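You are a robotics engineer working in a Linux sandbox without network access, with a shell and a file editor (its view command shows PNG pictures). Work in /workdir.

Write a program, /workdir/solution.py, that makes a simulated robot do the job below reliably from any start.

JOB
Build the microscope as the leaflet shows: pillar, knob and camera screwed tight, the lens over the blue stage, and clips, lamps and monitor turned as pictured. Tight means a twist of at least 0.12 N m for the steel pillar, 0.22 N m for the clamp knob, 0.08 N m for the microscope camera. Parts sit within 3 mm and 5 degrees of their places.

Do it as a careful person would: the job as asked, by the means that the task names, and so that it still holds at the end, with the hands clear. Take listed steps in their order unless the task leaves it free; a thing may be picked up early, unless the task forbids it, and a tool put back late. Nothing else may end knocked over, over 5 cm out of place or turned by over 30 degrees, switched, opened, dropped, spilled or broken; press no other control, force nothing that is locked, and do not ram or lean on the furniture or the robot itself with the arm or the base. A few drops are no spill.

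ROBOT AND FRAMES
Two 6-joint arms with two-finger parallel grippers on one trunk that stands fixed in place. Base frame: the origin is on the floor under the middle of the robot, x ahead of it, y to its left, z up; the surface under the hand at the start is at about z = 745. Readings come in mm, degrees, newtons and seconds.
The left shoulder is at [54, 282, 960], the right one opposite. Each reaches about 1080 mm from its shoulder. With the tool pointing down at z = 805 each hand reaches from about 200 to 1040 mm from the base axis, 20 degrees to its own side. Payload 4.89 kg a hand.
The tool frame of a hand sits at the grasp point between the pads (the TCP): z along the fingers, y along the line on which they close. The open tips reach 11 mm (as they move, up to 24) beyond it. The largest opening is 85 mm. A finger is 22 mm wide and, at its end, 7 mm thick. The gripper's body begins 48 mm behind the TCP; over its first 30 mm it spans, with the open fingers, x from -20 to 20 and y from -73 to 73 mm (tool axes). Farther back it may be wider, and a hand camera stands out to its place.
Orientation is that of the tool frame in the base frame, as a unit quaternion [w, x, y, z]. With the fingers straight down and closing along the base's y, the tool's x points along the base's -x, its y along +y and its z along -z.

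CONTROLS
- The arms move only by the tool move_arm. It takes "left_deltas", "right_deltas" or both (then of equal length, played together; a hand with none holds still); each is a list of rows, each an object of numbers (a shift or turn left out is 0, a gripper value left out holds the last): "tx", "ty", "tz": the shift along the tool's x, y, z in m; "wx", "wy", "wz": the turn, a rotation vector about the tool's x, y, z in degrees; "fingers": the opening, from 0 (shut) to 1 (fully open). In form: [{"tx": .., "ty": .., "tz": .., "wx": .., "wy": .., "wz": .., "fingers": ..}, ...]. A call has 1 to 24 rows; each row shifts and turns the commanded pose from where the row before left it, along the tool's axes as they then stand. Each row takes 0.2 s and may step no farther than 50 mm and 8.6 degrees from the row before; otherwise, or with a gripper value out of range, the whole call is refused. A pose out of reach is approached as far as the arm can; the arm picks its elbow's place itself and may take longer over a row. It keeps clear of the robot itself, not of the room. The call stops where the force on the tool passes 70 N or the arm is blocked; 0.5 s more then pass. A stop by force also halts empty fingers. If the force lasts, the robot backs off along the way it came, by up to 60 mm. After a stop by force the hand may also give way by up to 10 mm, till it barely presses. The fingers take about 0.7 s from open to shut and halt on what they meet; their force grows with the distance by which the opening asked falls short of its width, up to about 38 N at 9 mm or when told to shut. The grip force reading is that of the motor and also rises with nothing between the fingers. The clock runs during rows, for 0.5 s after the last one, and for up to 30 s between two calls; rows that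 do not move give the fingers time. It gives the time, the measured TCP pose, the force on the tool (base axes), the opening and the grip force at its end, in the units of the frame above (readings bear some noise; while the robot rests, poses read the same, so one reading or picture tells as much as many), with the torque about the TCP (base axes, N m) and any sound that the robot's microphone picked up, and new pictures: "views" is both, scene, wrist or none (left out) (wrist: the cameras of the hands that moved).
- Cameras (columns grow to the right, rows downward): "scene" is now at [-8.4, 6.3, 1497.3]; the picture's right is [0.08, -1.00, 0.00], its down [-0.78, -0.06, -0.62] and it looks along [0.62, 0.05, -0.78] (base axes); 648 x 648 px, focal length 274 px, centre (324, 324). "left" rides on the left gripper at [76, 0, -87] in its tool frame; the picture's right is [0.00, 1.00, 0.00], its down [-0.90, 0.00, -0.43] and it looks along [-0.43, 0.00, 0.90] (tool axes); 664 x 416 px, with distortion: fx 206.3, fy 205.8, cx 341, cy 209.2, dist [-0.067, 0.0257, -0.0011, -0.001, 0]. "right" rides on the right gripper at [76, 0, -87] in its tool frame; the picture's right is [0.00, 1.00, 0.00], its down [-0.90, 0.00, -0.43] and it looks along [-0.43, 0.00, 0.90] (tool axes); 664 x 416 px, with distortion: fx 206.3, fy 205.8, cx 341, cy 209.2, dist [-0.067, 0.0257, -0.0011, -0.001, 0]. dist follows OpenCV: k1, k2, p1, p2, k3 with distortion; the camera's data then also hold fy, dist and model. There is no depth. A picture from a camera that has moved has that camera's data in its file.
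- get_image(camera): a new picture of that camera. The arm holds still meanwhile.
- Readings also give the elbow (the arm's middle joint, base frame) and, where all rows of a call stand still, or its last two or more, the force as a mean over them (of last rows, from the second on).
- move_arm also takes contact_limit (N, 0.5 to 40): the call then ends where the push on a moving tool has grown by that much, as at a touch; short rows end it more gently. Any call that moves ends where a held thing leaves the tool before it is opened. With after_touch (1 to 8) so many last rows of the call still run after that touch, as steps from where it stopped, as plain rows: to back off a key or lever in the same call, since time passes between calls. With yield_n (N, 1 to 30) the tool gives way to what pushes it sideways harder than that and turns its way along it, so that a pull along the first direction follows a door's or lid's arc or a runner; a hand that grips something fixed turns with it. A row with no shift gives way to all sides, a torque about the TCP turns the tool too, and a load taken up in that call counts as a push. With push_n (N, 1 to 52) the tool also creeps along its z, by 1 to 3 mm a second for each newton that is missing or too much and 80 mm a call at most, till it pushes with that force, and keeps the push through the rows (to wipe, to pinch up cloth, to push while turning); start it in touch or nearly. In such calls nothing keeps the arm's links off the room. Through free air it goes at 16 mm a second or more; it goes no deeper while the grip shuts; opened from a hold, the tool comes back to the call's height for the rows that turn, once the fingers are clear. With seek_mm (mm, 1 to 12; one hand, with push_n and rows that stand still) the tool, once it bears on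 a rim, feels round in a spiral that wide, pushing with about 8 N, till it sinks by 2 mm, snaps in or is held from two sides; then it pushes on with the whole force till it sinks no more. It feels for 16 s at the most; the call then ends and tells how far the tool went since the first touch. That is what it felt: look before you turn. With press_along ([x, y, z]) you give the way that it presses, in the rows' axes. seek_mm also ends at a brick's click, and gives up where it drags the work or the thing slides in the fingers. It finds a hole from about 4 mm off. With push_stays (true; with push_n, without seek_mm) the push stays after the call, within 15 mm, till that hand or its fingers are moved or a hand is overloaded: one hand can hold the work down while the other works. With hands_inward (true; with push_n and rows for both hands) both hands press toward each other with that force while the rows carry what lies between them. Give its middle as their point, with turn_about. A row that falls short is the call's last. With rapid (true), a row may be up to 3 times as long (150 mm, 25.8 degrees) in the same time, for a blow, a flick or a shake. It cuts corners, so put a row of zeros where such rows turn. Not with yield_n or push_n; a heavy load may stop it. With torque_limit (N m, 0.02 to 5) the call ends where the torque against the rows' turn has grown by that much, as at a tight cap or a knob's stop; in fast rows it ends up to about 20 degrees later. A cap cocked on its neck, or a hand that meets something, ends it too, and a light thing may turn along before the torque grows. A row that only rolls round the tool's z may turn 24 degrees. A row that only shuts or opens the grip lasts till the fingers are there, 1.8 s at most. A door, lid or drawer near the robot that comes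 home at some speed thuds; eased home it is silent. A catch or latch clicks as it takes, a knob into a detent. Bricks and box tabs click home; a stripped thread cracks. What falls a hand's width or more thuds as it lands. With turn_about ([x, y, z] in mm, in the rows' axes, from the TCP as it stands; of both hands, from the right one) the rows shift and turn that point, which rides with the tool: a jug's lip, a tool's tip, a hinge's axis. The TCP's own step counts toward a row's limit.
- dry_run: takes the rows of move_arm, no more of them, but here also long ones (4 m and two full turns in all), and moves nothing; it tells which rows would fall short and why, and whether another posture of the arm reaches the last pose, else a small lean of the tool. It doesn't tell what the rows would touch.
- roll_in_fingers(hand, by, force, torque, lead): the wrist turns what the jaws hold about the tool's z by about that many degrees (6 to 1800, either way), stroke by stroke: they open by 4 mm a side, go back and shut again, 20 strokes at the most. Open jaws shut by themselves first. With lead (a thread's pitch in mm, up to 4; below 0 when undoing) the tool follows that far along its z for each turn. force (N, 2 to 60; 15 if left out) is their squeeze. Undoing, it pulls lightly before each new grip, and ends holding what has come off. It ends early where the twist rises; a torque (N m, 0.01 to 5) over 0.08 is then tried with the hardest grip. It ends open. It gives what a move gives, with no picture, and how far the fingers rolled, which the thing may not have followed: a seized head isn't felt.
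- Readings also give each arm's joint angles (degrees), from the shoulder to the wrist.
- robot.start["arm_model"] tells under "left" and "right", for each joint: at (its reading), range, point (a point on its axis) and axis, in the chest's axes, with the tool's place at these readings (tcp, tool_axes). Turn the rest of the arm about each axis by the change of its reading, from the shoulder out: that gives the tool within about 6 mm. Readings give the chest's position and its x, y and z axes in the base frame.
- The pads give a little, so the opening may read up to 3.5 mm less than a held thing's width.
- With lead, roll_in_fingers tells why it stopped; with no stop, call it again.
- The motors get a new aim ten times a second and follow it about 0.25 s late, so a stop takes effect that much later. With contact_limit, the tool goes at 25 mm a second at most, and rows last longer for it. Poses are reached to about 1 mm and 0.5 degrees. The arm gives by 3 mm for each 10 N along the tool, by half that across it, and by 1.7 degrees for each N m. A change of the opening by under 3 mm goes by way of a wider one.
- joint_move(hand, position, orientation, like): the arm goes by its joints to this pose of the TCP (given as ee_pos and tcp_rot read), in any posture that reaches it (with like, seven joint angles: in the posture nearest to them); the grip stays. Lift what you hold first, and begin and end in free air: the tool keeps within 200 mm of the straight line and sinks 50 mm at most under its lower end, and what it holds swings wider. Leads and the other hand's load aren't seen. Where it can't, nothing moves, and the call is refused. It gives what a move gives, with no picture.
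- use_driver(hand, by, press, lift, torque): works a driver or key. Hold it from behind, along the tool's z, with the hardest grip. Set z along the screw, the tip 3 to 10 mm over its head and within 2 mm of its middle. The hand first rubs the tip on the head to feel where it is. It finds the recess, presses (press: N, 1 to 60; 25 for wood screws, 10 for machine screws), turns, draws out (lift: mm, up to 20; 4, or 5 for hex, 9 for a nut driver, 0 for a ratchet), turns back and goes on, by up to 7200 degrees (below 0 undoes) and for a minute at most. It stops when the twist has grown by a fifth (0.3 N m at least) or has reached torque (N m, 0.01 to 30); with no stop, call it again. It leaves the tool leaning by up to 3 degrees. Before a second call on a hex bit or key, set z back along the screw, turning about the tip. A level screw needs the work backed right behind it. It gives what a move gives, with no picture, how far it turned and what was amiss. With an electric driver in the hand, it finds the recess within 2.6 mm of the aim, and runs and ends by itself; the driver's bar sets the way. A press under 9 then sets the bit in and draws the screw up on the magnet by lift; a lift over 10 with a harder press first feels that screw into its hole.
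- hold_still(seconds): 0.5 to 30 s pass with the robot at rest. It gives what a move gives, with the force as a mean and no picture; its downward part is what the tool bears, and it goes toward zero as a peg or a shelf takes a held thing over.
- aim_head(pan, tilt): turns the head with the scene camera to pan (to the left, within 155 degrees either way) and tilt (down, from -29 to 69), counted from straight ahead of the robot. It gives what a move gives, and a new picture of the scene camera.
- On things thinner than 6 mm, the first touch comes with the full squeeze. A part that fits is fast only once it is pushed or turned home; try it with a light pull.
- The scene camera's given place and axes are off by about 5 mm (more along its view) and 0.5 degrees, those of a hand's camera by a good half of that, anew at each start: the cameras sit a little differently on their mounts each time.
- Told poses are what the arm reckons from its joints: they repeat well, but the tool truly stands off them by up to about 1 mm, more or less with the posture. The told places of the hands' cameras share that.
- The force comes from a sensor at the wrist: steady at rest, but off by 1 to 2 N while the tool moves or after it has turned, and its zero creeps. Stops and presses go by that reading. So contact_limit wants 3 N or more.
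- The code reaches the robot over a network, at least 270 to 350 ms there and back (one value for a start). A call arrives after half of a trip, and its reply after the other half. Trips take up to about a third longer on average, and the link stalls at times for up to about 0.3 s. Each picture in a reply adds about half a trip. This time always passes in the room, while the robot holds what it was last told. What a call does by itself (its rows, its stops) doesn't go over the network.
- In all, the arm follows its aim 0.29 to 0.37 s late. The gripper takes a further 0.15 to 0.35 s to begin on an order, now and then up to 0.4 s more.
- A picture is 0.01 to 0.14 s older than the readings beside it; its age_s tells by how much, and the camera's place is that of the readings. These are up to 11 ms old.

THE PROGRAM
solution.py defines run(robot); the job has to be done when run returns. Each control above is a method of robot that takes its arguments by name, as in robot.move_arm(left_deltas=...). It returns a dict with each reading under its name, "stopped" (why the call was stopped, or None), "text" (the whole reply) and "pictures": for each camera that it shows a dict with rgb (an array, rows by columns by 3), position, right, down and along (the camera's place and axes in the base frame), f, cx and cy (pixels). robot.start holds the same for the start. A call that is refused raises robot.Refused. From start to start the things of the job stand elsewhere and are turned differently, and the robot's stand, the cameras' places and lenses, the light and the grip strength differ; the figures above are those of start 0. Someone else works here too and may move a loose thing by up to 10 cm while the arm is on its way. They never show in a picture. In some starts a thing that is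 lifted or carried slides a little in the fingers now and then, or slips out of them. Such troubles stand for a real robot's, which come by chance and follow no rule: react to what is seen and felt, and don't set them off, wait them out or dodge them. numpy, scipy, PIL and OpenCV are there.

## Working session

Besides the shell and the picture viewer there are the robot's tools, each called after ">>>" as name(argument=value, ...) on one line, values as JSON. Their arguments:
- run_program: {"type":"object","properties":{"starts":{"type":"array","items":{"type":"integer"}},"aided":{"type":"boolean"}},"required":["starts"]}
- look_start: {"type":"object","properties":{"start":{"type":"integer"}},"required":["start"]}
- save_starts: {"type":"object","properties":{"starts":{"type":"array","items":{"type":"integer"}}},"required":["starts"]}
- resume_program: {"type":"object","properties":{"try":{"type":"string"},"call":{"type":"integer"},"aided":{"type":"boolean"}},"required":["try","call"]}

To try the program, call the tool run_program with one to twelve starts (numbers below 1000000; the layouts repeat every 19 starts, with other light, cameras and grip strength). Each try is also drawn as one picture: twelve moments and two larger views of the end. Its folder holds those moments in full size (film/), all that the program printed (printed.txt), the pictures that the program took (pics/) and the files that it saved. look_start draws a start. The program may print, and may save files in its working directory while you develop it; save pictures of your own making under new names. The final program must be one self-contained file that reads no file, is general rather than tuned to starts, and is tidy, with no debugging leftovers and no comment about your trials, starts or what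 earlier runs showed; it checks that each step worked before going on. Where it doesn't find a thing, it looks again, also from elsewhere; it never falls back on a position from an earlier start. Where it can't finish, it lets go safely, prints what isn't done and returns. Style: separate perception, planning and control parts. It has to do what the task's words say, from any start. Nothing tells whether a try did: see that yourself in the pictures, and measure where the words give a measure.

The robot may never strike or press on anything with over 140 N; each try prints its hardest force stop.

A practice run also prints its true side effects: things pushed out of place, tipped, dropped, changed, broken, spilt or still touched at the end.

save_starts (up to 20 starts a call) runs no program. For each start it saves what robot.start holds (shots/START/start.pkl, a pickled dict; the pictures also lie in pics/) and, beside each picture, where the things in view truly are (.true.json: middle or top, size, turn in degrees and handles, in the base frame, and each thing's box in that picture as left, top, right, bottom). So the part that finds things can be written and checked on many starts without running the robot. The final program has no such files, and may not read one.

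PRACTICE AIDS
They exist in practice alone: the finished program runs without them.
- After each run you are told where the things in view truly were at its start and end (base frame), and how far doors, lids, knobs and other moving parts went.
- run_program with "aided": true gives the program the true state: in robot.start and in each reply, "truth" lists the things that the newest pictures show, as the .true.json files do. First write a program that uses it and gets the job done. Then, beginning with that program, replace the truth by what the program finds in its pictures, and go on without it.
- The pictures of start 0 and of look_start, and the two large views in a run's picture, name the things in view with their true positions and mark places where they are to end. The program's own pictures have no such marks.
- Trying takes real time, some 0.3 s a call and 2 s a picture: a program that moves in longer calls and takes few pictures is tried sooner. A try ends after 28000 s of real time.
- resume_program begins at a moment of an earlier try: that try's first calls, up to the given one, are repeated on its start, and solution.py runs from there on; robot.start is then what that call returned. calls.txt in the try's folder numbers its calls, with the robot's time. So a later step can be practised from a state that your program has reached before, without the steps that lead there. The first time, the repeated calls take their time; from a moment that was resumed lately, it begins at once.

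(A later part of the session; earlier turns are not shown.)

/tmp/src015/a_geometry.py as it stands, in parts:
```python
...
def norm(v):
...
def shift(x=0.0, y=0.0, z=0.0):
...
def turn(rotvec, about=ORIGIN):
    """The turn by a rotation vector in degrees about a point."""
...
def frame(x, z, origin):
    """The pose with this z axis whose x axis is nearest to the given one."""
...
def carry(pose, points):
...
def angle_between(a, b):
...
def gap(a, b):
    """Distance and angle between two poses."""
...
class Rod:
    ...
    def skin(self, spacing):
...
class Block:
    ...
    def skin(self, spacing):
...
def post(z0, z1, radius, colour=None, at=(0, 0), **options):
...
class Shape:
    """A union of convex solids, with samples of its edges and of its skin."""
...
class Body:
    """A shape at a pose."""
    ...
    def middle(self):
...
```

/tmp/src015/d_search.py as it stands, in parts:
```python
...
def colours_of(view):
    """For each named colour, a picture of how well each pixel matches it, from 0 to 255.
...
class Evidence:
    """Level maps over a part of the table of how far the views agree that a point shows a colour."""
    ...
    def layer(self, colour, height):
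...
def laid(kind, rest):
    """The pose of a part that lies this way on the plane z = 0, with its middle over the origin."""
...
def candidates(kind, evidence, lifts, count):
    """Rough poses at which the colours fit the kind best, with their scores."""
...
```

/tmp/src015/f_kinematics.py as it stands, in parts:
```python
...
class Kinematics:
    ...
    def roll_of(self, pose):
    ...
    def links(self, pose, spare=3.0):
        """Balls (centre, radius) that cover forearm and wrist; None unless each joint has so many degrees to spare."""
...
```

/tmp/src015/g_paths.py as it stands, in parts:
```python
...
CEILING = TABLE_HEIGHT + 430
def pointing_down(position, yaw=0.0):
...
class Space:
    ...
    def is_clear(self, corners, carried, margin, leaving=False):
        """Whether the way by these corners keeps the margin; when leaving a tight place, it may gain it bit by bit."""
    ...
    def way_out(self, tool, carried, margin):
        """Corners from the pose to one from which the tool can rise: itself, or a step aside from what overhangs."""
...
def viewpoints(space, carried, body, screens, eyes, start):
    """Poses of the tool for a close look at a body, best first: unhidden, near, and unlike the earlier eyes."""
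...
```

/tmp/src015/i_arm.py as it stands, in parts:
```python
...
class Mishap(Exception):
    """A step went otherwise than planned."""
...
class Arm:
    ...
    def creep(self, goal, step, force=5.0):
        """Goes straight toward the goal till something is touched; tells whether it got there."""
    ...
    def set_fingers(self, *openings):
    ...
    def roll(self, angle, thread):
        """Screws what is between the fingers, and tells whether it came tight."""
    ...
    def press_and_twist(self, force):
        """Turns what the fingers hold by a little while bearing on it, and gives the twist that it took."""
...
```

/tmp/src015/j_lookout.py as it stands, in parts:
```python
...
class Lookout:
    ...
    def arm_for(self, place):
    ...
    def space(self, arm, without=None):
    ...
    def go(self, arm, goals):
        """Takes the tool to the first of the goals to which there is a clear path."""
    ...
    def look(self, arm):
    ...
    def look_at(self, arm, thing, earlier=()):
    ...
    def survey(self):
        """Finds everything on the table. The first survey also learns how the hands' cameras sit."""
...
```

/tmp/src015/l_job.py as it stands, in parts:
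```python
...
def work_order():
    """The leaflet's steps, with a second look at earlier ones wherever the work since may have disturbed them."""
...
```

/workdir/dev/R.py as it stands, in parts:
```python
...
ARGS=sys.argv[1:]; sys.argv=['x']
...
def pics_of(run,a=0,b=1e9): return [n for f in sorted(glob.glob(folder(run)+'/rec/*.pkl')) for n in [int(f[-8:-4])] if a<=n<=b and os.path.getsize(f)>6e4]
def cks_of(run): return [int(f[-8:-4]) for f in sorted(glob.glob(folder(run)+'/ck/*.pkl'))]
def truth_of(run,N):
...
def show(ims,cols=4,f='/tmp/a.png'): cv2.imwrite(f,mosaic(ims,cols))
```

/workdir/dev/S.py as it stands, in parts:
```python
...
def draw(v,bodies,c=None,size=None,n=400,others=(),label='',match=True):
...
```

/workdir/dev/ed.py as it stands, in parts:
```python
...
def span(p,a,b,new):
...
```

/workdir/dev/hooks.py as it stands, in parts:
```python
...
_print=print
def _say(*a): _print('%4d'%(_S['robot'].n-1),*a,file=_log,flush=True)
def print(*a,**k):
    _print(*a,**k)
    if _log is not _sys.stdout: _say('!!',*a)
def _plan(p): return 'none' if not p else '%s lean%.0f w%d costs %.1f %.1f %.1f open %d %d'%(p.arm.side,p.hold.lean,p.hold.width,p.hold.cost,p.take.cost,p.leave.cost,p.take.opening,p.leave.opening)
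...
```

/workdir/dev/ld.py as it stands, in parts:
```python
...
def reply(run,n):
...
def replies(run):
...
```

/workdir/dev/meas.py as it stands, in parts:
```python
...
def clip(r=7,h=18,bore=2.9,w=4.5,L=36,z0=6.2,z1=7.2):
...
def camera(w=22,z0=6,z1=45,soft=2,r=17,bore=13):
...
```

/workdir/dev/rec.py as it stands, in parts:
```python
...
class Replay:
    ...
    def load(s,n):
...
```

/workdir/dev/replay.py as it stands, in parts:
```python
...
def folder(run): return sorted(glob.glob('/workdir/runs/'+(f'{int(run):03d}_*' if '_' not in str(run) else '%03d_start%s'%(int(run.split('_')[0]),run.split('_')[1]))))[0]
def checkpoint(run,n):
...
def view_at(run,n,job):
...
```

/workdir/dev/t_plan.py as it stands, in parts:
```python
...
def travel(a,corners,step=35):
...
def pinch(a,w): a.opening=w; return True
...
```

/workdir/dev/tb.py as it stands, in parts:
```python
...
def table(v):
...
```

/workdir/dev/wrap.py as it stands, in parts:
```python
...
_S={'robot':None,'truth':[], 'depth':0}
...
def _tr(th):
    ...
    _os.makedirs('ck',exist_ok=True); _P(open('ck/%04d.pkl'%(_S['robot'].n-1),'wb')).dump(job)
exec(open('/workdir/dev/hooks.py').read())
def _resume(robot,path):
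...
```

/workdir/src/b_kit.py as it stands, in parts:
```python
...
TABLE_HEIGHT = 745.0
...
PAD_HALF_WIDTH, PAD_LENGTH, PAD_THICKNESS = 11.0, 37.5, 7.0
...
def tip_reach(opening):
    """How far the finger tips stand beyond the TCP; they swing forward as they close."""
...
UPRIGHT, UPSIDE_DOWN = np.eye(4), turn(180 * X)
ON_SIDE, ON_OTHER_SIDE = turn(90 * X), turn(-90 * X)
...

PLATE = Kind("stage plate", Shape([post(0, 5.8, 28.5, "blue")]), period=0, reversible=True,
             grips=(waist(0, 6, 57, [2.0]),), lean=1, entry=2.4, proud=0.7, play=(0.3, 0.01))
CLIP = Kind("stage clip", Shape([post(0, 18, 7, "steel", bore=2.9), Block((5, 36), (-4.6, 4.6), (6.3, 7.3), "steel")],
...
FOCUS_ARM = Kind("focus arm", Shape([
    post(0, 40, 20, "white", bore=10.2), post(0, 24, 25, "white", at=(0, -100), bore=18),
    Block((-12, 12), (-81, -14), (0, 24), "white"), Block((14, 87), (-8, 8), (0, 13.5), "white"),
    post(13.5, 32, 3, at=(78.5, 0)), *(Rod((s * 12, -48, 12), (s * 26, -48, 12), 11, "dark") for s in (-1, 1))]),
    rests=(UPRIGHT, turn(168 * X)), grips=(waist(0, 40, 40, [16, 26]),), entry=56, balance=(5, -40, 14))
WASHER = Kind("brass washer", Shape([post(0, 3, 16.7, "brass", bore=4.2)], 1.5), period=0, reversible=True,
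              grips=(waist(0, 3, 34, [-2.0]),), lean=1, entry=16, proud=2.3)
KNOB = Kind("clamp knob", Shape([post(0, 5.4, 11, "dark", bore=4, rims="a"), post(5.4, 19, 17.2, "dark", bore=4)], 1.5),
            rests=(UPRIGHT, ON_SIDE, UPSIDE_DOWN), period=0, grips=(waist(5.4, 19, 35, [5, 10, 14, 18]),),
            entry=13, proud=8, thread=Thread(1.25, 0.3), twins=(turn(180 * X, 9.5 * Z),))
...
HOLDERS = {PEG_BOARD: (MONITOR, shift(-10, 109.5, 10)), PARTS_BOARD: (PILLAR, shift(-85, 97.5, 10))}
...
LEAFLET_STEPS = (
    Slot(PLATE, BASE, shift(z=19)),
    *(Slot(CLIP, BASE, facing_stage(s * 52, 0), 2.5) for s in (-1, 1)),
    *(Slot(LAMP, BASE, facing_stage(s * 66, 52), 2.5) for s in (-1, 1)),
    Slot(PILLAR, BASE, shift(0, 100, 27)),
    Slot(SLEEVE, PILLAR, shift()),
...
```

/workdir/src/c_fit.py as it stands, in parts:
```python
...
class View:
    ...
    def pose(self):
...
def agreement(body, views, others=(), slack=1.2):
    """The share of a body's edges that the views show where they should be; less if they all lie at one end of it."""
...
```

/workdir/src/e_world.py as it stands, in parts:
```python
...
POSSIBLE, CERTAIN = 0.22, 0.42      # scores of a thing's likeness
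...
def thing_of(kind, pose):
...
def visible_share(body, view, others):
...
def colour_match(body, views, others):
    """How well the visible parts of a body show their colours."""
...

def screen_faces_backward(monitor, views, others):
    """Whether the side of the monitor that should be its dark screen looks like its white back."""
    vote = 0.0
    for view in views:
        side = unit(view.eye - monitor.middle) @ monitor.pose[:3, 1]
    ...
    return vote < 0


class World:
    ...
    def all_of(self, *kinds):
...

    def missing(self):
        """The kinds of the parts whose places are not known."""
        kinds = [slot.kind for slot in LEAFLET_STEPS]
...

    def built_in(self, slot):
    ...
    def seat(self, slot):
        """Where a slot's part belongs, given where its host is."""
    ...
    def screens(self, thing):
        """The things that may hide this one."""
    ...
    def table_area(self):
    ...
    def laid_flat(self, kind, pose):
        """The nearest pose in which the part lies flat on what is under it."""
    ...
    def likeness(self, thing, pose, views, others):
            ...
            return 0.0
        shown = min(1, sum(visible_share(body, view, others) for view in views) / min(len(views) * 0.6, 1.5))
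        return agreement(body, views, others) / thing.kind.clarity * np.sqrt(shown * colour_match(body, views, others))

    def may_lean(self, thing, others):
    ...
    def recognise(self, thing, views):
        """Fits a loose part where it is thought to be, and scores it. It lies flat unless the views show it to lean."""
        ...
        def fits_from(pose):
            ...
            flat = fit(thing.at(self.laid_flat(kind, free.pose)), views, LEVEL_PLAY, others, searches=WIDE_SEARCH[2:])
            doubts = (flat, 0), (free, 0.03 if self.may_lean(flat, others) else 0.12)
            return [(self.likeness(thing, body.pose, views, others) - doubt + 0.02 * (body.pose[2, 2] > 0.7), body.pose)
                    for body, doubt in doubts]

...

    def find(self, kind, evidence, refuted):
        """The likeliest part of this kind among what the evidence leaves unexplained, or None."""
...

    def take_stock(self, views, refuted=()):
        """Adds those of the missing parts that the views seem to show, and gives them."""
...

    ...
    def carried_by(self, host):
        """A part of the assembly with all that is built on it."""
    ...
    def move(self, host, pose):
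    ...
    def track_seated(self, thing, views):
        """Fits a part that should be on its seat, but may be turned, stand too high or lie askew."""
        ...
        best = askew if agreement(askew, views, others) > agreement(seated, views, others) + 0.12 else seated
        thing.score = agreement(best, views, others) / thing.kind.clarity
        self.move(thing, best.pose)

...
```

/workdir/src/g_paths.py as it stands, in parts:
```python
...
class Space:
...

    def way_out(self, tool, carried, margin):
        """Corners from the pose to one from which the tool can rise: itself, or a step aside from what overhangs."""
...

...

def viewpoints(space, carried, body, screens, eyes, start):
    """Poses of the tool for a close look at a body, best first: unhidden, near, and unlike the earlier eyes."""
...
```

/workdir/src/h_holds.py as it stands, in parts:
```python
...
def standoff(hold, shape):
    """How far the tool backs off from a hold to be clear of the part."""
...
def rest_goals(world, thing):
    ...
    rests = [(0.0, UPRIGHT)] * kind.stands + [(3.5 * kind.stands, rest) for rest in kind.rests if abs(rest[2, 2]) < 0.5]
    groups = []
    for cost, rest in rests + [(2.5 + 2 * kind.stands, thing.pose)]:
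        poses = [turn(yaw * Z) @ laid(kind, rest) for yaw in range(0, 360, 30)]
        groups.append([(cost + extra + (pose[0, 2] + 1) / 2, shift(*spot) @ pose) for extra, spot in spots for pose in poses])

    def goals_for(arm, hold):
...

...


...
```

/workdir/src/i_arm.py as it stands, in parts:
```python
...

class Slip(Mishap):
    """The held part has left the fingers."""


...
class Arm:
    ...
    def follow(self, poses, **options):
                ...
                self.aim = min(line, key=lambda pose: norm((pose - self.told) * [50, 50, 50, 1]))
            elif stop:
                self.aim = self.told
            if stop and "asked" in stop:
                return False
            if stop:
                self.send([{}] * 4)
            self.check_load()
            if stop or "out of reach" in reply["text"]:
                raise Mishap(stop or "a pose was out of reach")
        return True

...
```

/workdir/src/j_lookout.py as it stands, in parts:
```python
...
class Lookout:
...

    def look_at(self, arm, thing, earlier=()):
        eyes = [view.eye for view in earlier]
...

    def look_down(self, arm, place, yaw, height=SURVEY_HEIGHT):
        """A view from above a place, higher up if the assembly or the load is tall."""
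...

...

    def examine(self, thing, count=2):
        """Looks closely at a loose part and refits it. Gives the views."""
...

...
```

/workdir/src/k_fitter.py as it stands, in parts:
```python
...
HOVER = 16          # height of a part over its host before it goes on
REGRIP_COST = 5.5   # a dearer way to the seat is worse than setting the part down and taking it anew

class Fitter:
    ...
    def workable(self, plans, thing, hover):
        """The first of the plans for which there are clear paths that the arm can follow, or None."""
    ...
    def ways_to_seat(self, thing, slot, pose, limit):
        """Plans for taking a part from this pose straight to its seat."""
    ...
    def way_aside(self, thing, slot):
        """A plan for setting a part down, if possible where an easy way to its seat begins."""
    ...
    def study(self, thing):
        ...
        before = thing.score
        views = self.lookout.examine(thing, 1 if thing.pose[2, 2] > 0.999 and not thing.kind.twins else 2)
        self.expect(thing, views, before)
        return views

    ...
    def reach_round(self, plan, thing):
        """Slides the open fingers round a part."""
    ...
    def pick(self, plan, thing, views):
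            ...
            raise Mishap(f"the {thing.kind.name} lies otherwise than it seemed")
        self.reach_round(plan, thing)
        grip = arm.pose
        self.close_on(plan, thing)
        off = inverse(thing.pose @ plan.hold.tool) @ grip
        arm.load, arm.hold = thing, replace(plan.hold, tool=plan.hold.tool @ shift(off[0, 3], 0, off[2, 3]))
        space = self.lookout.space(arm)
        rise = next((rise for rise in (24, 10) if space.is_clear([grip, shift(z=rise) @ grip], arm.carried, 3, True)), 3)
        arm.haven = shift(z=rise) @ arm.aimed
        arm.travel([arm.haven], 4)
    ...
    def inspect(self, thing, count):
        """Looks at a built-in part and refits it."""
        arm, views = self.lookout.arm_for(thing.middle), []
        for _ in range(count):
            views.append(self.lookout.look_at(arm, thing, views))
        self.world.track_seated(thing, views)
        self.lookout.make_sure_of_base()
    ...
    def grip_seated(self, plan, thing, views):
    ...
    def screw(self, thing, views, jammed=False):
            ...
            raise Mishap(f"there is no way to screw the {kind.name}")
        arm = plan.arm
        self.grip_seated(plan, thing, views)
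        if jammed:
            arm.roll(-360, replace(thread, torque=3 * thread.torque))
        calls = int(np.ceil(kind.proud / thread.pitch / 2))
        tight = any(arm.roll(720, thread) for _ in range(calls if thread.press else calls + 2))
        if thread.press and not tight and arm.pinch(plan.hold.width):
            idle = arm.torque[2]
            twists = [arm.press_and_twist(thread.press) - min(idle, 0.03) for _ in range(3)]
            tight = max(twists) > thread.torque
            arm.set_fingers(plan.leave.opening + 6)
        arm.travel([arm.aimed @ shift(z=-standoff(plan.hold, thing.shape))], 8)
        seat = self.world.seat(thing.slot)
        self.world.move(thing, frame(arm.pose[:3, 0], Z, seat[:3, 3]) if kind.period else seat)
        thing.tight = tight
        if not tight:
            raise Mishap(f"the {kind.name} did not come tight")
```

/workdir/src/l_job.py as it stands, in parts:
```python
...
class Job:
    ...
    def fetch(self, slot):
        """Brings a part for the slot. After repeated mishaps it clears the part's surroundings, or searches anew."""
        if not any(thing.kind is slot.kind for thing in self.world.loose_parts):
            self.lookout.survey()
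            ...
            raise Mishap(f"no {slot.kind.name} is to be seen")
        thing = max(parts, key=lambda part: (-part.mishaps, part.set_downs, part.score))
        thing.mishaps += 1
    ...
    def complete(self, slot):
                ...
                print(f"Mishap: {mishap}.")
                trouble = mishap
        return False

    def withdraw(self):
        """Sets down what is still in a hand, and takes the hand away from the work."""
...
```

```bash
cd /workdir && cat src/f_*.py; grep -h "out of reach\|fall short" runs/01[45]*/replies.txt | sed 's/row[s]* [0-9, to]*//g; s/short by.*//' | sort | uniq -c | sort -rn | head
```

```text
# ======================================================================================
# Planning: the arm's kinematics
# ======================================================================================

class Kinematics:
    """Closed-form postures of a six-joint arm with an offset wrist, elbow up.

    The last joint is counted as a roll: anticlockwise as seen from behind the tool.
    """

    def __init__(self, model, chest):
        points = np.array(model["point"])[[0, 1, 3, 4, 5, 6]] + chest
        axes = np.array(model["axis"])[[0, 1, 3, 4, 5, 6]]
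        tcp, side = np.array(model["tcp"]) + chest, axes[1]
        self.limits = np.array(model["range"])[[0, 1, 3, 4, 5, 6]]
        self.foot = points[0]
        self.upper = norm(np.cross(points[2] - points[1], side))
        self.fore = norm(np.cross(points[3] - points[2], side))
        self.aside = (points[4] - self.foot) @ side
        self.wrist = abs((tcp - points[3]) @ axes[4])
        self.hand = abs((tcp - points[4]) @ axes[5])

    def wrist_axes(self, position, z):
        """The wrist's centre, the forward and sideways axes of the arm's plane, and the fifth joint's axis."""
        centre = position - self.hand * z
        out = centre - self.foot
        bearing = np.arctan2(out[1], out[0]) - np.arcsin(np.clip(self.aside / norm(out[:2]), -1, 1))
        forward = np.array([np.cos(bearing), np.sin(bearing), 0])
        side = np.array([-forward[1], forward[0], 0])
        return centre, forward, side, unit(np.cross(z, side))

    def rolled(self, position, z, roll):
        return frame(-self.wrist_axes(position, z)[3], z, position) @ turn(-roll * Z)

    def roll_of(self, pose):
        return heading(-self.wrist_axes(pose[:3, 3], pose[:3, 2])[3] @ pose[:3, :2])

    def links(self, pose, spare=3.0):
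        """Balls (centre, radius) that cover forearm and wrist; None unless each joint has so many degrees to spare."""
        z = pose[:3, 2]
        centre, forward, side, fifth = self.wrist_axes(pose[:3, 3], z)
        knuckle = centre - self.wrist * fifth
        ahead, above = (knuckle - self.foot) @ forward, knuckle[2] - self.foot[2]
        cosine = (ahead ** 2 + above ** 2 - self.upper ** 2 - self.fore ** 2) / (2 * self.upper * self.fore)
        if not abs(cosine) < 0.97 or abs(z @ side) > 0.93:
            return None
        bend = np.arccos(cosine)
        lean = np.arctan2(ahead, above) - np.arctan2(self.fore * np.sin(bend), self.upper + self.fore * cosine)
        pitch = lean + bend + np.arctan2(fifth[2], fifth @ forward)
        joints = np.r_[heading(forward), np.degrees([lean, bend, pitch, np.arccos(z @ side)]), self.roll_of(pose)]
        if (joints < self.limits[:, 0] + spare).any() or (joints > self.limits[:, 1] - spare).any():
            return None
        elbow = self.foot + self.upper * (np.sin(lean) * forward + np.cos(lean) * Z)
        heel = knuckle - self.aside * side
        links = [(elbow, heel, 48, 10), (heel - 15 * side * np.sign(self.aside), knuckle, 50, 5),
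                 (knuckle - 25 * fifth, centre, 48, 5), (centre - 20 * z, centre + 75 * z, 44, 4)]
        return np.vstack([np.linspace([*a, radius], [*b, radius], count) for a, b, radius, count in links])

    def route(self, start, goal, step, angle=7.0):
        """Poses along the straight line to the goal, closer together at both ends.

        The tool turns the way that keeps the last joint in range.
        """
        first, last = self.roll_of(start), self.roll_of(goal)
        tilt = rotvec_of(swing(start[:3, 2], goal[:3, 2]))
        pan = angle_between(*(self.wrist_axes(pose[:3, 3], pose[:3, 2])[3] for pose in (start, goal)))
        count = int(max(gap(start, goal)[0] / step, (abs(last - first) + norm(tilt) + pan) / angle)) + 1
        shares = np.r_[0.15, 0.45, np.arange(1, count), count - 0.45, count - 0.15, count] / count
        return [self.rolled(start[:3, 3] + t * (goal[:3, 3] - start[:3, 3]), turn(t * tilt)[:3, :3] @ start[:3, 2],
                            first + t * (last - first)) for t in shares]
      6 left hand would fall short: (: the arm would meet the robot's body; 
      6 left hand out of reach, approached as far as the arm can: (: the arm would meet the robot's body; 
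      4 right hand out of reach, approached as far as the arm can: (: the arm would meet the robot's body; 
      2 right hand out of reach, approached as far as the arm can: (: joint 6 at its end (1 is at the shoulder); 
```

```bash
cd /workdir && export OMP_NUM_THREADS=1 && cat > /tmp/k6.py <<'E'
exec(open('/workdir/dev/R.py').read())
run='15_44'; job=checkpoint(run,147); ims=[]
arm=job.lookout.active
for n in pics_of(run,128,141):
    v=view_at(run,n,job); ims.append(draw(v,[],c=arm.load.middle,size=220,n=480,label=str(n)))
show(ims,4)
E
python3 /tmp/k6.py | cut -c1-200; python3 dev/calls.py 15_44 143 147
```

```text
143 move 8 4 t432 [532.3, 343.6, 778.5] F [-0.3, -0.5, -0.1] M [0.04, -0.03, 0.06] o 27.6 j6 -89.7  
144 move 5 t434 [532.3, 343.7, 778.4] F [-0.2, -0.3, 0.0] M [0.02, -0.01, 0.04] o 16.8 j6 -90.0  
145 move 1 t436 [532.3, 343.7, 778.4] F [0.0, -0.3, 0.0] M [0.02, 0.0, 0.02] o 16.8 j6 -90.0  
146 move 8 t438 [532.4, 344.0, 788.4] F [0.1, -0.5, -0.5] M [0.04, -0.01, 0.0] o 16.8 j6 -90.0  
147 move 1 t440 [532.4, 344.0, 788.4] F [0.2, -0.7, -0.1] M [0.09, 0.04, 0.01] o 16.8 j6 -90.0  
```

View /tmp/a.png

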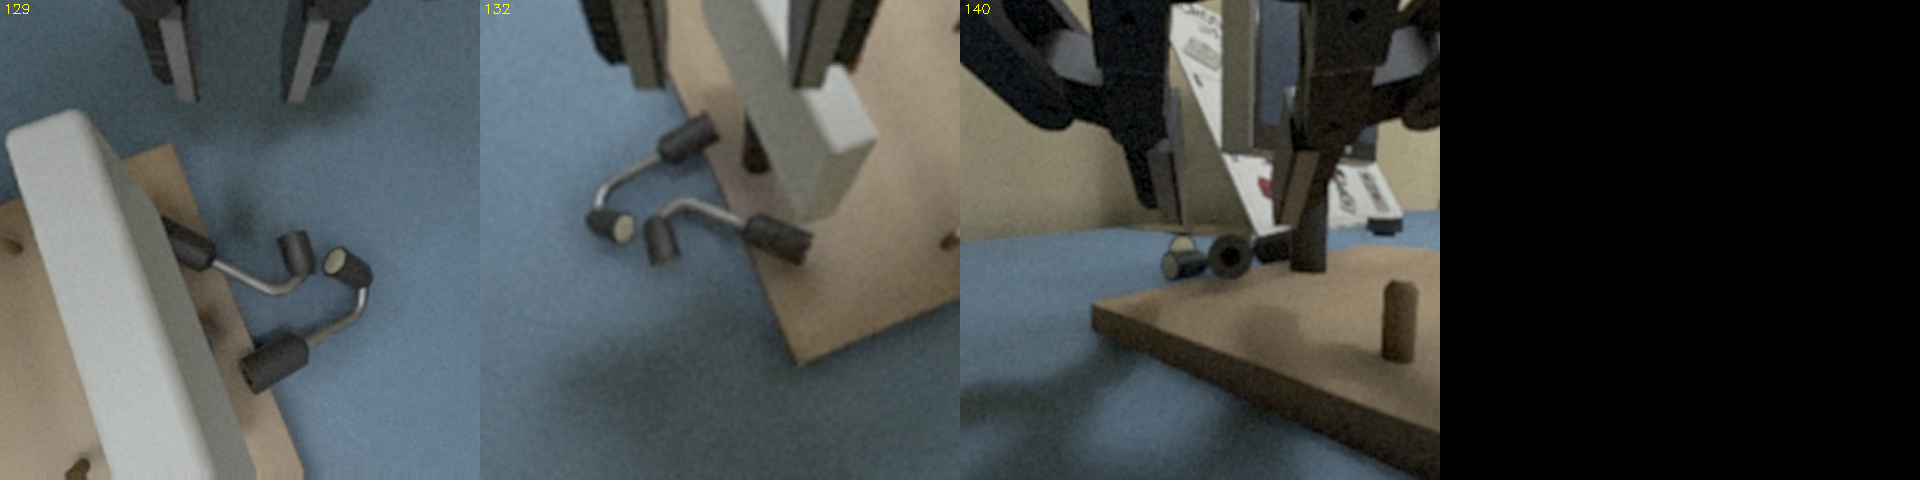

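```bash
cd /workdir && python3 - <<'E'
import glob
for f in sorted(glob.glob('/workdir/runs/0*/replies.txt')):
    seen=set()
    for b in open(f).read().split('#### ')[1:]:
        if 'meet the robot' in b and 'out of reach' in b:
            l=[x for x in b.split('\n') if 'meet the robot' in x][0]; s=l.split()[0]
            g=lambda k:[x.split(': ')[1] for x in b.split('\n') if x.startswith(s+k)][0]
            key=g('_ee_pos')[:4]
            if key not in seen: print(f[14:25],s,g('_ee_pos'),g('_joint angles'),l[-45:])
            seen.add(key)
E
python3 -c "
import pickle;d=pickle.load(open('/workdir/runs/015_start45/rec/0000.pkl','rb'));print(d['arm_model']['left']['range'])"
```

```text
015_start42 right [274.1, -364.3, 852.0] [-23.0, -37.9, 0.0, 158.8, 121.0, 89.9, -123.6] obot's body; short by 3.0 mm and 1.0 degrees)
015_start42 right [262.0, -352.4, 857.9] [-20.3, -42.0, 0.0, 158.6, 116.7, 90.1, -87.3] obot's body; short by 4.0 mm and 0.0 degrees)
015_start42 right [255.7, -342.4, 860.5] [-17.6, -43.5, 0.0, 158.6, 115.1, 90.2, -52.1] obot's body; short by 4.0 mm and 0.0 degrees)
015_start42 right [251.2, -335.7, 861.2] [-16.3, -44.5, 0.0, 158.6, 114.1, 89.9, -49.2] obot's body; short by 4.0 mm and 0.0 degrees)
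015_start42 left [247.6, 305.0, 872.5] [-6.3, -41.8, 0.0, 156.3, 114.6, 89.8, 23.9] obot's body; short by 4.0 mm and 0.0 degrees)
015_start42 left [248.2, 305.0, 871.3] [-6.2, -41.4, 0.0, 156.4, 115.1, 89.8, 23.9] obot's body; short by 0.0 mm and 4.0 degrees)
015_start42 left [233.9, 401.7, 979.7] [-44.1, -62.1, 0.0, 143.0, 81.0, 90.0, -25.2] obot's body; short by 5.0 mm and 1.0 degrees)
015_start42 left [225.4, 426.3, 1045.0] [-56.3, -61.7, 0.0, 133.0, 71.4, 90.1, -28.6] bot's body; short by 16.0 mm and 5.0 degrees)
[[-170.0, 170.0], [-95.0, 112.0], [0.0, 0.0], [2.0, 164.0], [-66.0, 273.0], [-170.0, 170.0], [-175.0, 175.0]]
```

```bash
cd /workdir && export OMP_NUM_THREADS=1 && python3 - <<'E'
import sys; sys.path.insert(0,'/workdir/dev'); from ed import *
sub('f','''        self.limits = np.array(model["range"])[[0, 1, 3, 4, 5, 6]]
''','''        self.limits = np.array(model["range"])[[0, 1, 3, 4, 5, 6]] + np.outer([3, 3, 3, 3, 3, -2], [1, -1])
        self.limits[1, 0], self.limits[2, 1] = -56, 154     # folded further, the arm meets the trunk or itself
''')
sub('f','''    def links(self, pose, spare=3.0):
        """Balls (centre, radius) that cover forearm and wrist; None unless each joint has so many degrees to spare."""''','''    def links(self, pose):
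        """Balls (centre, radius) that cover forearm and wrist; None if the pose is out of reach."""''')
sub('f',"(joints < self.limits[:, 0] + spare).any() or (joints > self.limits[:, 1] - spare).any()","(joints < self.limits[:, 0]).any() or (joints > self.limits[:, 1]).any()")
sub('i','''            if stop or "out of reach" in reply["text"]:
                raise Mishap(stop or "a pose was out of reach")
''','''            if stop:
                raise Mishap(stop)
            if "out of reach" in reply["text"] and max(gap(self.aim, self.told)) > 4:
                self.haven = self.camera.bias @ stretch[0]
                raise Mishap("a pose was out of reach")
''')
span('g','    def way_out(','def viewpoints','''    def way_out(self, tool, carried, *margins):
        """Corners from the pose to one from which the tool can rise: itself, or a step aside from what overhangs."""
        steps = [(0, -length * tool[:3, 2]) for length in (35, 80)]
        steps += [(rise, carry(turn(bearing * Z), (length, 0, rise)))
                  for rise in (22, 5) for length in (35, 80) for bearing in range(0, 360, 45)]
        ways = [[tool]] + [[tool, shift(z=rise) @ tool, shift(*step) @ tool] for rise, step in steps]
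        climb = shift(z=np.clip(TABLE_HEIGHT + 230 - tool[2, 3], 1, 160))
        return next((corners for margin in margins for corners in ways
                     if self.is_clear(corners + [climb @ corners[-1]], carried, margin, leaving=True)), None)

    def path(self, start, goal, carried):
        """The corners of a clear path that goes up, across and down, or None. From a tight start it may graze."""
        back = self.way_out(goal, carried, 10, 3, 0.5)
        out = back and self.way_out(start, carried, 10, 3, 0, -4)
        for margin in (10, 3) if out else ():
            for height in np.arange(max(out[-1][2, 3], back[-1][2, 3]), CEILING, 30):
                a, b = (shift(z=height - pose[2, 3]) @ pose for pose in (out[-1], back[-1]))
                open_air = pointing_down((max(self.table.pose[0, 3] - 170, 450), (a[1, 3] + b[1, 3]) / 2, height))
                for across in ([a, b], [a, open_air, b]):
                    if self.is_clear(across, carried, margin):
                        return out[1:] + across + back[::-1]
        return None


''')
sub('k','''        rise = next((rise for rise in (24, 10) if space.is_clear([grip, shift(z=rise) @ grip], arm.carried, 3, True)), 3)
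''','''        rise = 24 if space.is_clear([grip, shift(z=120) @ grip], arm.carried, 3, leaving=True) else 3
''')
sub('k','''        views = self.lookout.examine(thing, 1 if thing.pose[2, 2] > 0.999 and not thing.kind.twins else 2)
''','''        views = self.lookout.examine(thing)
''')
span('j','    def examine(self','    def take_stock','''    def views_of(self, thing, count):
        """Close views of a thing from different sides."""
        arm, views = self.arm_for(thing.middle), []
        for _ in range(count):
            eyes = [view.eye for view in views]
            self.go(arm, viewpoints(self.space(arm), arm.carried, thing, self.world.screens(thing), eyes, arm.aimed))
            views.append(self.look(arm))
        return views

    def examine(self, thing):
        """Looks closely at a loose part and refits it. Gives the views."""
        views = self.views_of(thing, 2)
        self.world.recognise(thing, views)
        return views

''')
span('j','    def look_at(','    def look_down','')
sub('k','''        arm, views = self.lookout.arm_for(thing.middle), []
        for _ in range(count):
            views.append(self.lookout.look_at(arm, thing, views))
''','''        views = self.lookout.views_of(thing, count)
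''')
sub('e','''            doubts = (flat, 0), (free, 0.03 if self.may_lean(flat, others) else 0.12)
''','''            leans = np.ptp((free.skin() - flat.skin())[:, 2]) > 7 and self.may_lean(flat, others)
            doubts = (flat, 0), (free, 0.03 if leans else 0.12)
''')
sub('e','''        shown = min(1, sum(visible_share(body, view, others) for view in views) / min(len(views) * 0.6, 1.5))
        return agreement(body, views, others) / thing.kind.clarity * np.sqrt(shown * colour_match(body, views, others))
''','''        shown = min(1, sum(visible_share(body, view, others) for view in views) / min(len(views) * 0.6, 1.5))
        return np.sqrt(shown) * resemblance(thing.kind, body, views, others)
''')
sub('e','''def screen_faces_backward(''','''def resemblance(kind, body, views, others):
    return agreement(body, views, others) / kind.clarity * np.sqrt(colour_match(body, views, others))


def screen_faces_backward(''')
sub('e','''        thing.score = agreement(best, views, others) / thing.kind.clarity
        self.move(thing, best.pose)''','''        thing.score = resemblance(thing.kind, best, views, others)
        self.move(thing, best.pose)''')
E
cat > dev/t_seat.py <<'E'
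exec(open('/workdir/dev/R.py').read())
_say=lambda *a:0
import copy
res={}
for run in ARGS:
    L=[l for l in open(folder(run)+'/trace.txt') if ' seated ' in l]
    for l in L:
        n=int(l.split()[0]); c=max(k for k in cks_of(run) if k<n)
        if n>660 or n-c>10: continue
        job=checkpoint(run,c); w=job.world; slot=list(work_order())[job._n-1]; th=w.built_in(slot)
        N=pics_of(run,c+1,n); V=[view_at(run,k,job) for k in N]
        if th is None or not V: continue
        w.track_seated(th,V); T=[t for t in truth_of(run,N) if t['name'].endswith(th.kind.name) and norm(th.middle-t['centre'])<6]
        res.setdefault((th.kind.name,bool(T)),[]).append(int(100*th.score))
        i=LEAFLET_STEPS.index(slot)
        if i<12 and T and not w.built_in(LEAFLET_STEPS[i+1]):
            s=LEAFLET_STEPS[i+1]; g=thing_of(s.kind,w.seat(s)); g.slot=s; w.things.append(g); w.track_seated(g,V)
            res.setdefault((g.kind.name,False),[]).append(int(100*g.score))
for k in sorted(res): r=sorted(res[k]); _print(k,r[:6] if k[1] else r[-6:],len(r))
E
python3 dev/t_seat.py 15_38 15_39 15_40 15_41 15_42 15_43 15_44 15_45
```

```text
('brass washer', False) [5, 8, 8, 8, 9, 11] 7
('brass washer', True) [63, 64, 64, 68, 69, 72] 6
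('clamp knob', False) [10, 10, 11, 11, 12, 16] 29
('clamp knob', True) [56, 58, 58, 59, 60, 62] 7
('focus arm', False) [5, 5, 6, 7, 7, 8] 7
('focus arm', True) [41, 42, 51, 51, 55, 55] 12
('microscope camera', False) [7] 1
('microscope camera', True) [57, 57] 2
('small monitor', False) [6, 7] 2
('small monitor', True) [55] 1
('spacer sleeve', False) [9, 9, 10, 10, 12, 16] 14
('spacer sleeve', True) [61, 62, 62, 65, 70, 71] 7
('spot lamp', False) [6, 6, 7, 7, 7, 9] 20
('spot lamp', True) [57, 62, 63, 63, 63, 64] 30
('stage clip', False) [8, 8, 8, 10, 10, 18] 24
('stage clip', True) [30, 49, 49, 50, 50, 50] 41
('stage plate', True) [56, 59, 61, 68, 68, 68] 8
('steel pillar', False) [9, 10, 10, 10, 14, 17] 11
('steel pillar', True) [41, 42, 43, 46, 46, 46] 14
('zoom lens', False) [7, 7, 7, 8, 12] 5
('zoom lens', True) [37] 1
```

```bash
cd /workdir && export OMP_NUM_THREADS=1 && python3 - <<'E'
import sys; sys.path.insert(0,'/workdir/dev'); from ed import *
sub('b','''Shape([post(0, 5.8, 28.5, "blue")]), period=0, reversible=True,
''','''Shape([post(0, 5.8, 28.5, "blue")]), rests=(UPRIGHT, ON_SIDE), period=0, reversible=True,
''')
sub('b','''bore=4.2)], 1.5), period=0, reversible=True,
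              grips=''','''bore=4.2)], 1.5), rests=(UPRIGHT, ON_SIDE), period=0,
              reversible=True, grips=''')
sub('h','''    groups = []
    for cost, rest in rests + [(2.5 + 2 * kind.stands, thing.pose)]:
        poses = [turn(yaw * Z) @ laid(kind, rest) for yaw in range(0, 360, 30)]
        groups.append([(cost + extra + (pose[0, 2] + 1) / 2, shift(*spot) @ pose) for extra, spot in spots for pose in poses])
''','''    rests = [(cost, laid(kind, rest)) for cost, rest in rests + [(2.5 + 2 * kind.stands, thing.pose)]]
    if kind.shape.high[2] < PAD_HALF_WIDTH:     # slanting finger tips stand out below a thin part
        rests += [(lift / 5, shift(z=lift)) for lift in (5, 9, 14)]
    groups = [[(cost + extra + (pose[0, 2] + 1) / 2, shift(*spot) @ pose)
               for yaw in range(0, 360, 30) for pose in [turn(yaw * Z) @ rest] for extra, spot in spots]
              for cost, rest in rests]
''')
span('e','    def find(self','    def take_stock','''    def guesses(self, kind, evidence):
        """Rough poses for a part: on its peg, on the table or what lies on it, and fallen on the built-in focus arm."""
        for board in self.boards:
            if HOLDERS[board.kind][0] is kind:
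                yield from (board.pose @ turn(angle * Z) @ HOLDERS[board.kind][1] for angle in (0, 180))
        ranked = candidates(kind, evidence, (0, 10, 19), 10)
        yield from (pose for rough, pose in ranked if rough > 0.5 * ranked[0][0])
        for perch in (thing for thing in self.all_of(FOCUS_ARM) if thing.slot):
            aloft = Evidence(evidence.views, perch.middle - 110, perch.middle + 110, 2.5, self.carried_by(perch)[1:])
            yield from (pose for _, pose in candidates(kind, aloft, [perch.middle[2] + 4 - TABLE_HEIGHT], 3))

    def find(self, kind, evidence, refuted):
        """The likeliest part of this kind among what the evidence leaves unexplained, or None."""
        tried = []
        for pose in self.guesses(kind, evidence):
            tried.append(self.recognise(thing_of(kind, pose), evidence.views))
            if any(guess.kind is kind and norm(guess.middle - tried[-1].middle) < 12 for guess in refuted):
                tried[-1].score *= 0.6
            if tried[-1].score > CERTAIN + 0.05:
                break
        return max((thing for thing in tried if thing.score > POSSIBLE), key=lambda thing: thing.score, default=None)

''')
sub('k','''        self.reach_round(plan, thing)
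        grip = arm.pose
''','''        self.reach_round(plan, thing)
        if thing.skin()[:, 2].max() - carry(arm.pose, tip_reach(plan.hold.width) * Z)[2] < SHALLOW:
            arm.set_fingers(plan.hold.width + 5)
            arm.creep(shift(z=-4) @ arm.aimed, 0.4, 3)
        grip = arm.pose
''')
sub('k','''REGRIP_COST = 5.5''','''SHALLOW = 3.0       # the finger tips feel for the floor before they take a part that is no deeper between them
REGRIP_COST = 5.5''')
span('k','''        arm = plan.arm
        self.grip_seated(plan, thing, views)
        if jammed''',None,'''        arm = plan.arm
        self.grip_seated(plan, thing, views)
        seat = self.world.seat(thing.slot)
        arm.travel([frame(thing.pose[:3, 0], Z, [*seat[:2, 3], thing.pose[2, 3]]) @ plan.hold.tool], 3)
        if jammed:
            arm.roll(-360, replace(thread, torque=3 * thread.torque))
        calls = int(np.ceil(kind.proud / thread.pitch / 2)) + (0 if thread.press else 2)
        tight = any(arm.roll(720, thread) and arm.roll(45, thread) for _ in range(calls))
        if thread.press and not tight:
            tight = self.bear_down_and_twist(plan, thread.press) > thread.torque
        arm.travel([arm.aimed @ shift(z=-standoff(plan.hold, thing.shape))], 8)
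        self.world.move(thing, frame(arm.pose[:3, 0], Z, seat[:3, 3]) if kind.period else seat)
        thing.tight = tight
        if not tight:
            raise Mishap(f"the {kind.name} did not come tight")

    @staticmethod
    def bear_down_and_twist(plan, force):
        """Tightens a square part whose host would turn along if it were not pressed down. Gives the twist that it took."""
        arm, clear_of_corners = plan.arm, 1.6 * plan.hold.width
        arm.set_fingers(clear_of_corners)
        if arm.kinematics.roll_of(arm.pose) < -60:
            arm.travel([arm.aimed @ turn(-90 * Z)])
        idle = arm.torque[2]
        twists = [arm.press_and_twist(force) - idle for _ in range(3)] if arm.pinch(plan.hold.width) else [0.0]
        arm.set_fingers(clear_of_corners)
        return max(twists)
''')
sub('i','''class Slip(''','''class Impasse(Mishap):
    """Trying again would not help."""


class Slip(''')
span('l','''        if not any(thing.kind is slot.kind for thing in self.world.loose_parts):''','''        thing = max(parts''','''        for _ in range(2):
            if not self.world.loose(slot.kind):
                self.lookout.survey()
        parts = self.world.loose(slot.kind)
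        if not parts:
            raise Impasse(f"no {slot.kind.name} is to be seen")
''')
sub('e','''    def missing(self):''','''    def loose(self, kind):
        return [thing for thing in self.loose_parts if thing.kind is kind]

    def missing(self):''')
sub('l','''                trouble = mishap
        return False''','''                trouble = mishap
            if isinstance(trouble, Impasse):
                break
        return False''')
# dev: keep the reply short
sub('/workdir/dev/hooks.py','''def print(*a,**k):
    _print(*a,**k)
''','''_said=[]
def print(*a,**k):
    s=str(a[0])
    if _log is _sys.stdout or not s.startswith(('Mishap','Not done')) or s.startswith('Not done') and not _said: _print(*a,**k)
    if s.startswith('Not done'): _said.append(s)
''')
E
cat dev/t_plan.py dev/plan_all.sh; cat > /tmp/k7.py <<'E'
exec(open('/workdir/dev/R.py').read())
for run,c,a,b,kind in (('15_39',426,434,445,KNOB),('15_42',475,483,494,KNOB),('15_38',466,485,492,WASHER)):
    job=checkpoint(run,c); w=job.world; N=pics_of(run,a,b); V=[view_at(run,n,job) for n in N]
    w.things=[t for t in w.things if t.kind is not kind]; _S['robot'].truth=truth_of(run,N)
    t0=time.time(); r=w.take_stock(V); _print(time.time()-t0)
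    job.fitter.in_reach=lambda *a:True
    slot=[s for s in LEAFLET_STEPS if s.kind is kind][0]; th=r[0]
    for i in range(4):
        p=job.fitter.workable(job.fitter.ways_to_seat(th,slot,th.pose,REGRIP_COST+3*i),th,kind.entry+HOVER)
        if p: break
        p=job.fitter.way_aside(th,slot)
        if not p: break
        th.pose=w.laid_flat(kind,p.leave.pose); _print('   -> tilt',angle_between(th.pose[:3,2],Z),p.leave.pose[:3,3])
E
python3 /tmp/k7.py
```

```text
# offline planner test on the survey data: pretends that every move works
import sys; sys.path.insert(0,'/workdir/dev')
exec(open('/workdir/dev/replay.py').read().split("if __name__")[0])
exec(open('/workdir/dev/data.py').read().replace('from S import *',''))
exec(open('/workdir/dev/t_find.py').read().replace('from data import *','').split("if __name__")[0])
import os
class Fake:
    n=1
    def dry_run(s,**k): return {'text':''}
def world_of(s):
    f=f'/tmp/world{s}.pkl'
    if not os.path.exists(f):
        W,V,T=setup(s); bad=[]
        for _ in range(3):
            W.take_stock(V,bad)
            for th in W.loose_parts:
                if min(norm(th.middle-t['centre']) for t in T if KINDS.get(t['name']) is th.kind)>12: W.things.remove(th); bad.append(th)
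        _P(open(f,'wb')).dump(W)
    return _U(open(f,'rb')).load()
out=[]
def _say(*a): pass
_S["robot"]=Fake()
for s in map(int,sys.argv[1:]): world_of(s)
def _say(*a): pass
def travel(a,corners,step=35):
    a.aim=a.told=corners[-1]
    if a.load: a.load.pose=a.pose@inverse(a.hold.tool)
Arm.travel=travel
def setf(a,*o): a.opening=o[-1]
Arm.set_fingers=setf
def pinch(a,w): a.opening=w; return True
Arm.pinch=pinch; Arm.creep=lambda a,g,*x:travel(a,[g]) or True; Arm.follow=lambda a,p,**k:travel(a,p) or True; Arm.roll=lambda *a:True
class FV:
    def __init__(s,a): s.eye=carry(a.pose,HAND_CAMERA); s.camera=a.camera
Arm.picture=lambda a,f:FV(a)
def ok(w,t,v): t.score=w.base.score=0.7
World.recognise=World.confirm=World.track=World.track_seated=ok; World.gone_from=lambda *a:[]
pose_in_hand=lambda l,v:l.pose
_hook(Fitter,'workable',lambda *a:time.process_time(),lambda m,p,f,pl,t,*a:out.append('%s:%s'%(t.kind.name.split()[-1][:3],'NONE' if not p else '%s%d/%.1f'%(p.arm.side[0],round(p.hold.lean),p.hold.cost+p.take.cost+p.leave.cost))+('(%.0fs)'%(time.process_time()-m) if time.process_time()-m>2 else '')))
_hook(Fitter,'swivel',lambda f,t,a,*x:out.append('T%d'%a)); _hook(Fitter,'set_down',lambda *a:out.append('DOWN'))
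for s in map(int,sys.argv[1:]):
    r=_S['robot']=Fake(); r.start=survey(s)[0][0]; out.clear(); W=world_of(s); t0=time.process_time()
    job=Job(r); job.world=job.lookout.world=job.fitter.world=W
    job.lookout.wake=lambda:[travel(a,[job.lookout.rest_pose(a)]) for a in job.lookout.arms]
    def rec(m,s): raise m
    job.recover=rec
    try: job.do()
    except Mishap as e: out.append('MISHAP '+_tb.format_exc().split('\n')[-9 if 'path' in str(e) else -2])
    print(s,' '.join(out),'%.0fs'%(time.process_time()-t0),flush=True)
cd /workdir; export OMP_NUM_THREADS=1 OPENBLAS_NUM_THREADS=1; (python3 dev/t_plan.py 0 1 2 3 4 5 6 7 8 9 > /tmp/o1 2>&1 &  python3 dev/t_plan.py 10 11 12 13 14 15 16 17 18 >/tmp/o2 2>&1; wait); cat /tmp/o1 /tmp/o2 | grep -v "Not done" | cut -c1-330
   0 stock  clamp knob sc0.49 tilt178 err[ 0.2 -0.8  0.1] truetilt178; missing []
6.395508050918579
   0 plan none 0.0s
   0 plan none 10.7s
   0 plan left lean180 w35 costs 0.6 0.0 0.0 open 47 47 4.7s
   -> tilt 180.0 [ 519.7 -211.1  774.5]
   0 plan none 0.0s
   0 plan none 17.4s
   0 plan right lean180 w35 costs 0.5 0.0 0.0 open 47 47 13.5s
   -> tilt 180.0 [ 520.  -211.2  774. ]
   0 plan none 0.0s
   0 plan none 19.2s
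   0 plan right lean180 w35 costs 0.5 0.0 0.0 open 47 47 14.1s
   -> tilt 180.0 [ 520.  -211.2  774. ]
   0 plan none 0.0s
   0 plan none 17.1s
   0 plan right lean180 w35 costs 0.5 0.0 0.0 open 47 47 11.8s
   -> tilt 180.0 [ 520.  -211.2  774. ]
   0 stock  clamp knob sc0.46 tilt178 err[ 1.1 -0.1  0.3] truetilt178; missing []
7.856384038925171
   0 plan none 0.0s
   0 plan none 10.6s
   0 plan left lean180 w35 costs 0.6 0.0 0.0 open 47 47 5.3s
   -> tilt 180.0 [590.9 138.9 764.5]
   0 plan none 0.0s
   0 plan none 10.1s
   0 plan left lean180 w35 costs 0.5 0.0 0.0 open 47 47 6.1s
   -> tilt 180.0 [591.  139.2 764. ]
   0 plan none 0.0s
   0 plan none 10.2s
   0 plan left lean180 w35 costs 0.5 0.0 0.0 open 47 47 7.0s
   -> tilt 180.0 [591.  139.2 764. ]
   0 plan none 0.0s
   0 plan none 12.4s
   0 plan left lean180 w35 costs 0.5 0.0 0.0 open 47 47 7.0s
   -> tilt 180.0 [591.  139.2 764. ]
   0 stock missing ['brass washer']
1.1032054424285889Traceback (most recent call last):
  File "/tmp/k7.py", line 7, in <module>
    slot=[s for s in LEAFLET_STEPS if s.kind is kind][0]; th=r[0]
                                                             ~^^^
IndexError: list index out of range
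```

```bash
cd /workdir && export OMP_NUM_THREADS=1 && cat > /tmp/k8.py <<'E'
exec(open('/workdir/dev/R.py').read())
for run,c,a,b,kind in (('15_38',466,485,492,WASHER),):
    job=checkpoint(run,c); w=job.world; N=pics_of(run,a,b); V=[view_at(run,n,job) for n in N]
    w.things=[t for t in w.things if t.kind is not kind]; _S['robot'].truth=truth_of(run,N)
    known = [Body(t.shape.fittings, t.pose) if t in w.floors else t for t in w.things]
    ev = Evidence(V, *w.table_area(), 2.5, known)
    for r,p in candidates(kind,ev,(0,10,19),10):
        th=thing_of(kind,p); _print('%.2f'%r,_tr(th),'->',_tr(w.recognise(th,V)))
    _print([ev.layer('brass',h).max() for h in (5,15,25)])
    th=thing_of(kind,shift(273,342,745)@turn(117*Z)@laid(kind,ON_SIDE)); _print(_tr(w.recognise(th,V)),agreement(th,V),colour_match(th,V,[]))
    show([draw(v,[th],size=70) for v in V]+[cv2.resize(cv2.cvtColor(colours_of(v)['brass'],8),(400,400)) for v in V])
E
python3 /tmp/k8.py
```

```text
0.34  brass washer sc0.00 tilt90 err[-9.3  8.2  0.7] truetilt90 ->  brass washer sc0.15 tilt90 err[-8.8 13.1  0.7] truetilt90
0.24  brass washer sc0.00 tilt90 err[ 58.2 -76.8  19.7] truetilt90 ->  brass washer sc0.08 tilt90 err[ 56.4 -75.3  10.7] truetilt90
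0.24  brass washer sc0.00 tilt90 err[ 58.2 -89.3  19.7] truetilt90 ->  brass washer sc0.09 tilt90 err[ 56.3 -90.7  10.7] truetilt90
0.24  brass washer sc0.00 tilt90 err[ 58.2 -29.3  19.7] truetilt90 ->  brass washer sc0.09 tilt90 err[ 56.  -31.4  10.7] truetilt90
0.24  brass washer sc0.00 tilt90 err[ 58.2 -56.8  10.7] truetilt90 ->  brass washer sc0.08 tilt90 err[ 56.3 -57.   10.7] truetilt90
0.23  brass washer sc0.00 tilt90 err[  58.2 -104.3   19.7] truetilt90 ->  brass washer sc0.09 tilt90 err[  56.4 -105.3   10.7] truetilt90
0.23  brass washer sc0.00 tilt90 err[  58.2 -114.3   10.7] truetilt90 ->  brass washer sc0.07 tilt90 err[  56.5 -122.2   10.7] truetilt90
0.23  brass washer sc0.00 tilt90 err[ 58.2 -46.8  10.7] truetilt90 ->  brass washer sc0.08 tilt90 err[ 55.3 -47.4   0.7] truetilt90
0.23  brass washer sc0.00 tilt90 err[58.2  3.2 19.7] truetilt90 ->  brass washer sc0.09 tilt90 err[56.2  3.1 10.7] truetilt90
0.22  brass washer sc0.00 tilt90 err[58.2 10.7 19.7] truetilt90 ->  brass washer sc0.09 tilt90 err[56.3 10.  10.7] truetilt90
[np.uint8(174), np.uint8(186), np.uint8(184)]
 brass washer sc0.34 tilt90 err[-1.1  1.   0.7] truetilt90 0.554325987880838 0.3827450980392156
```

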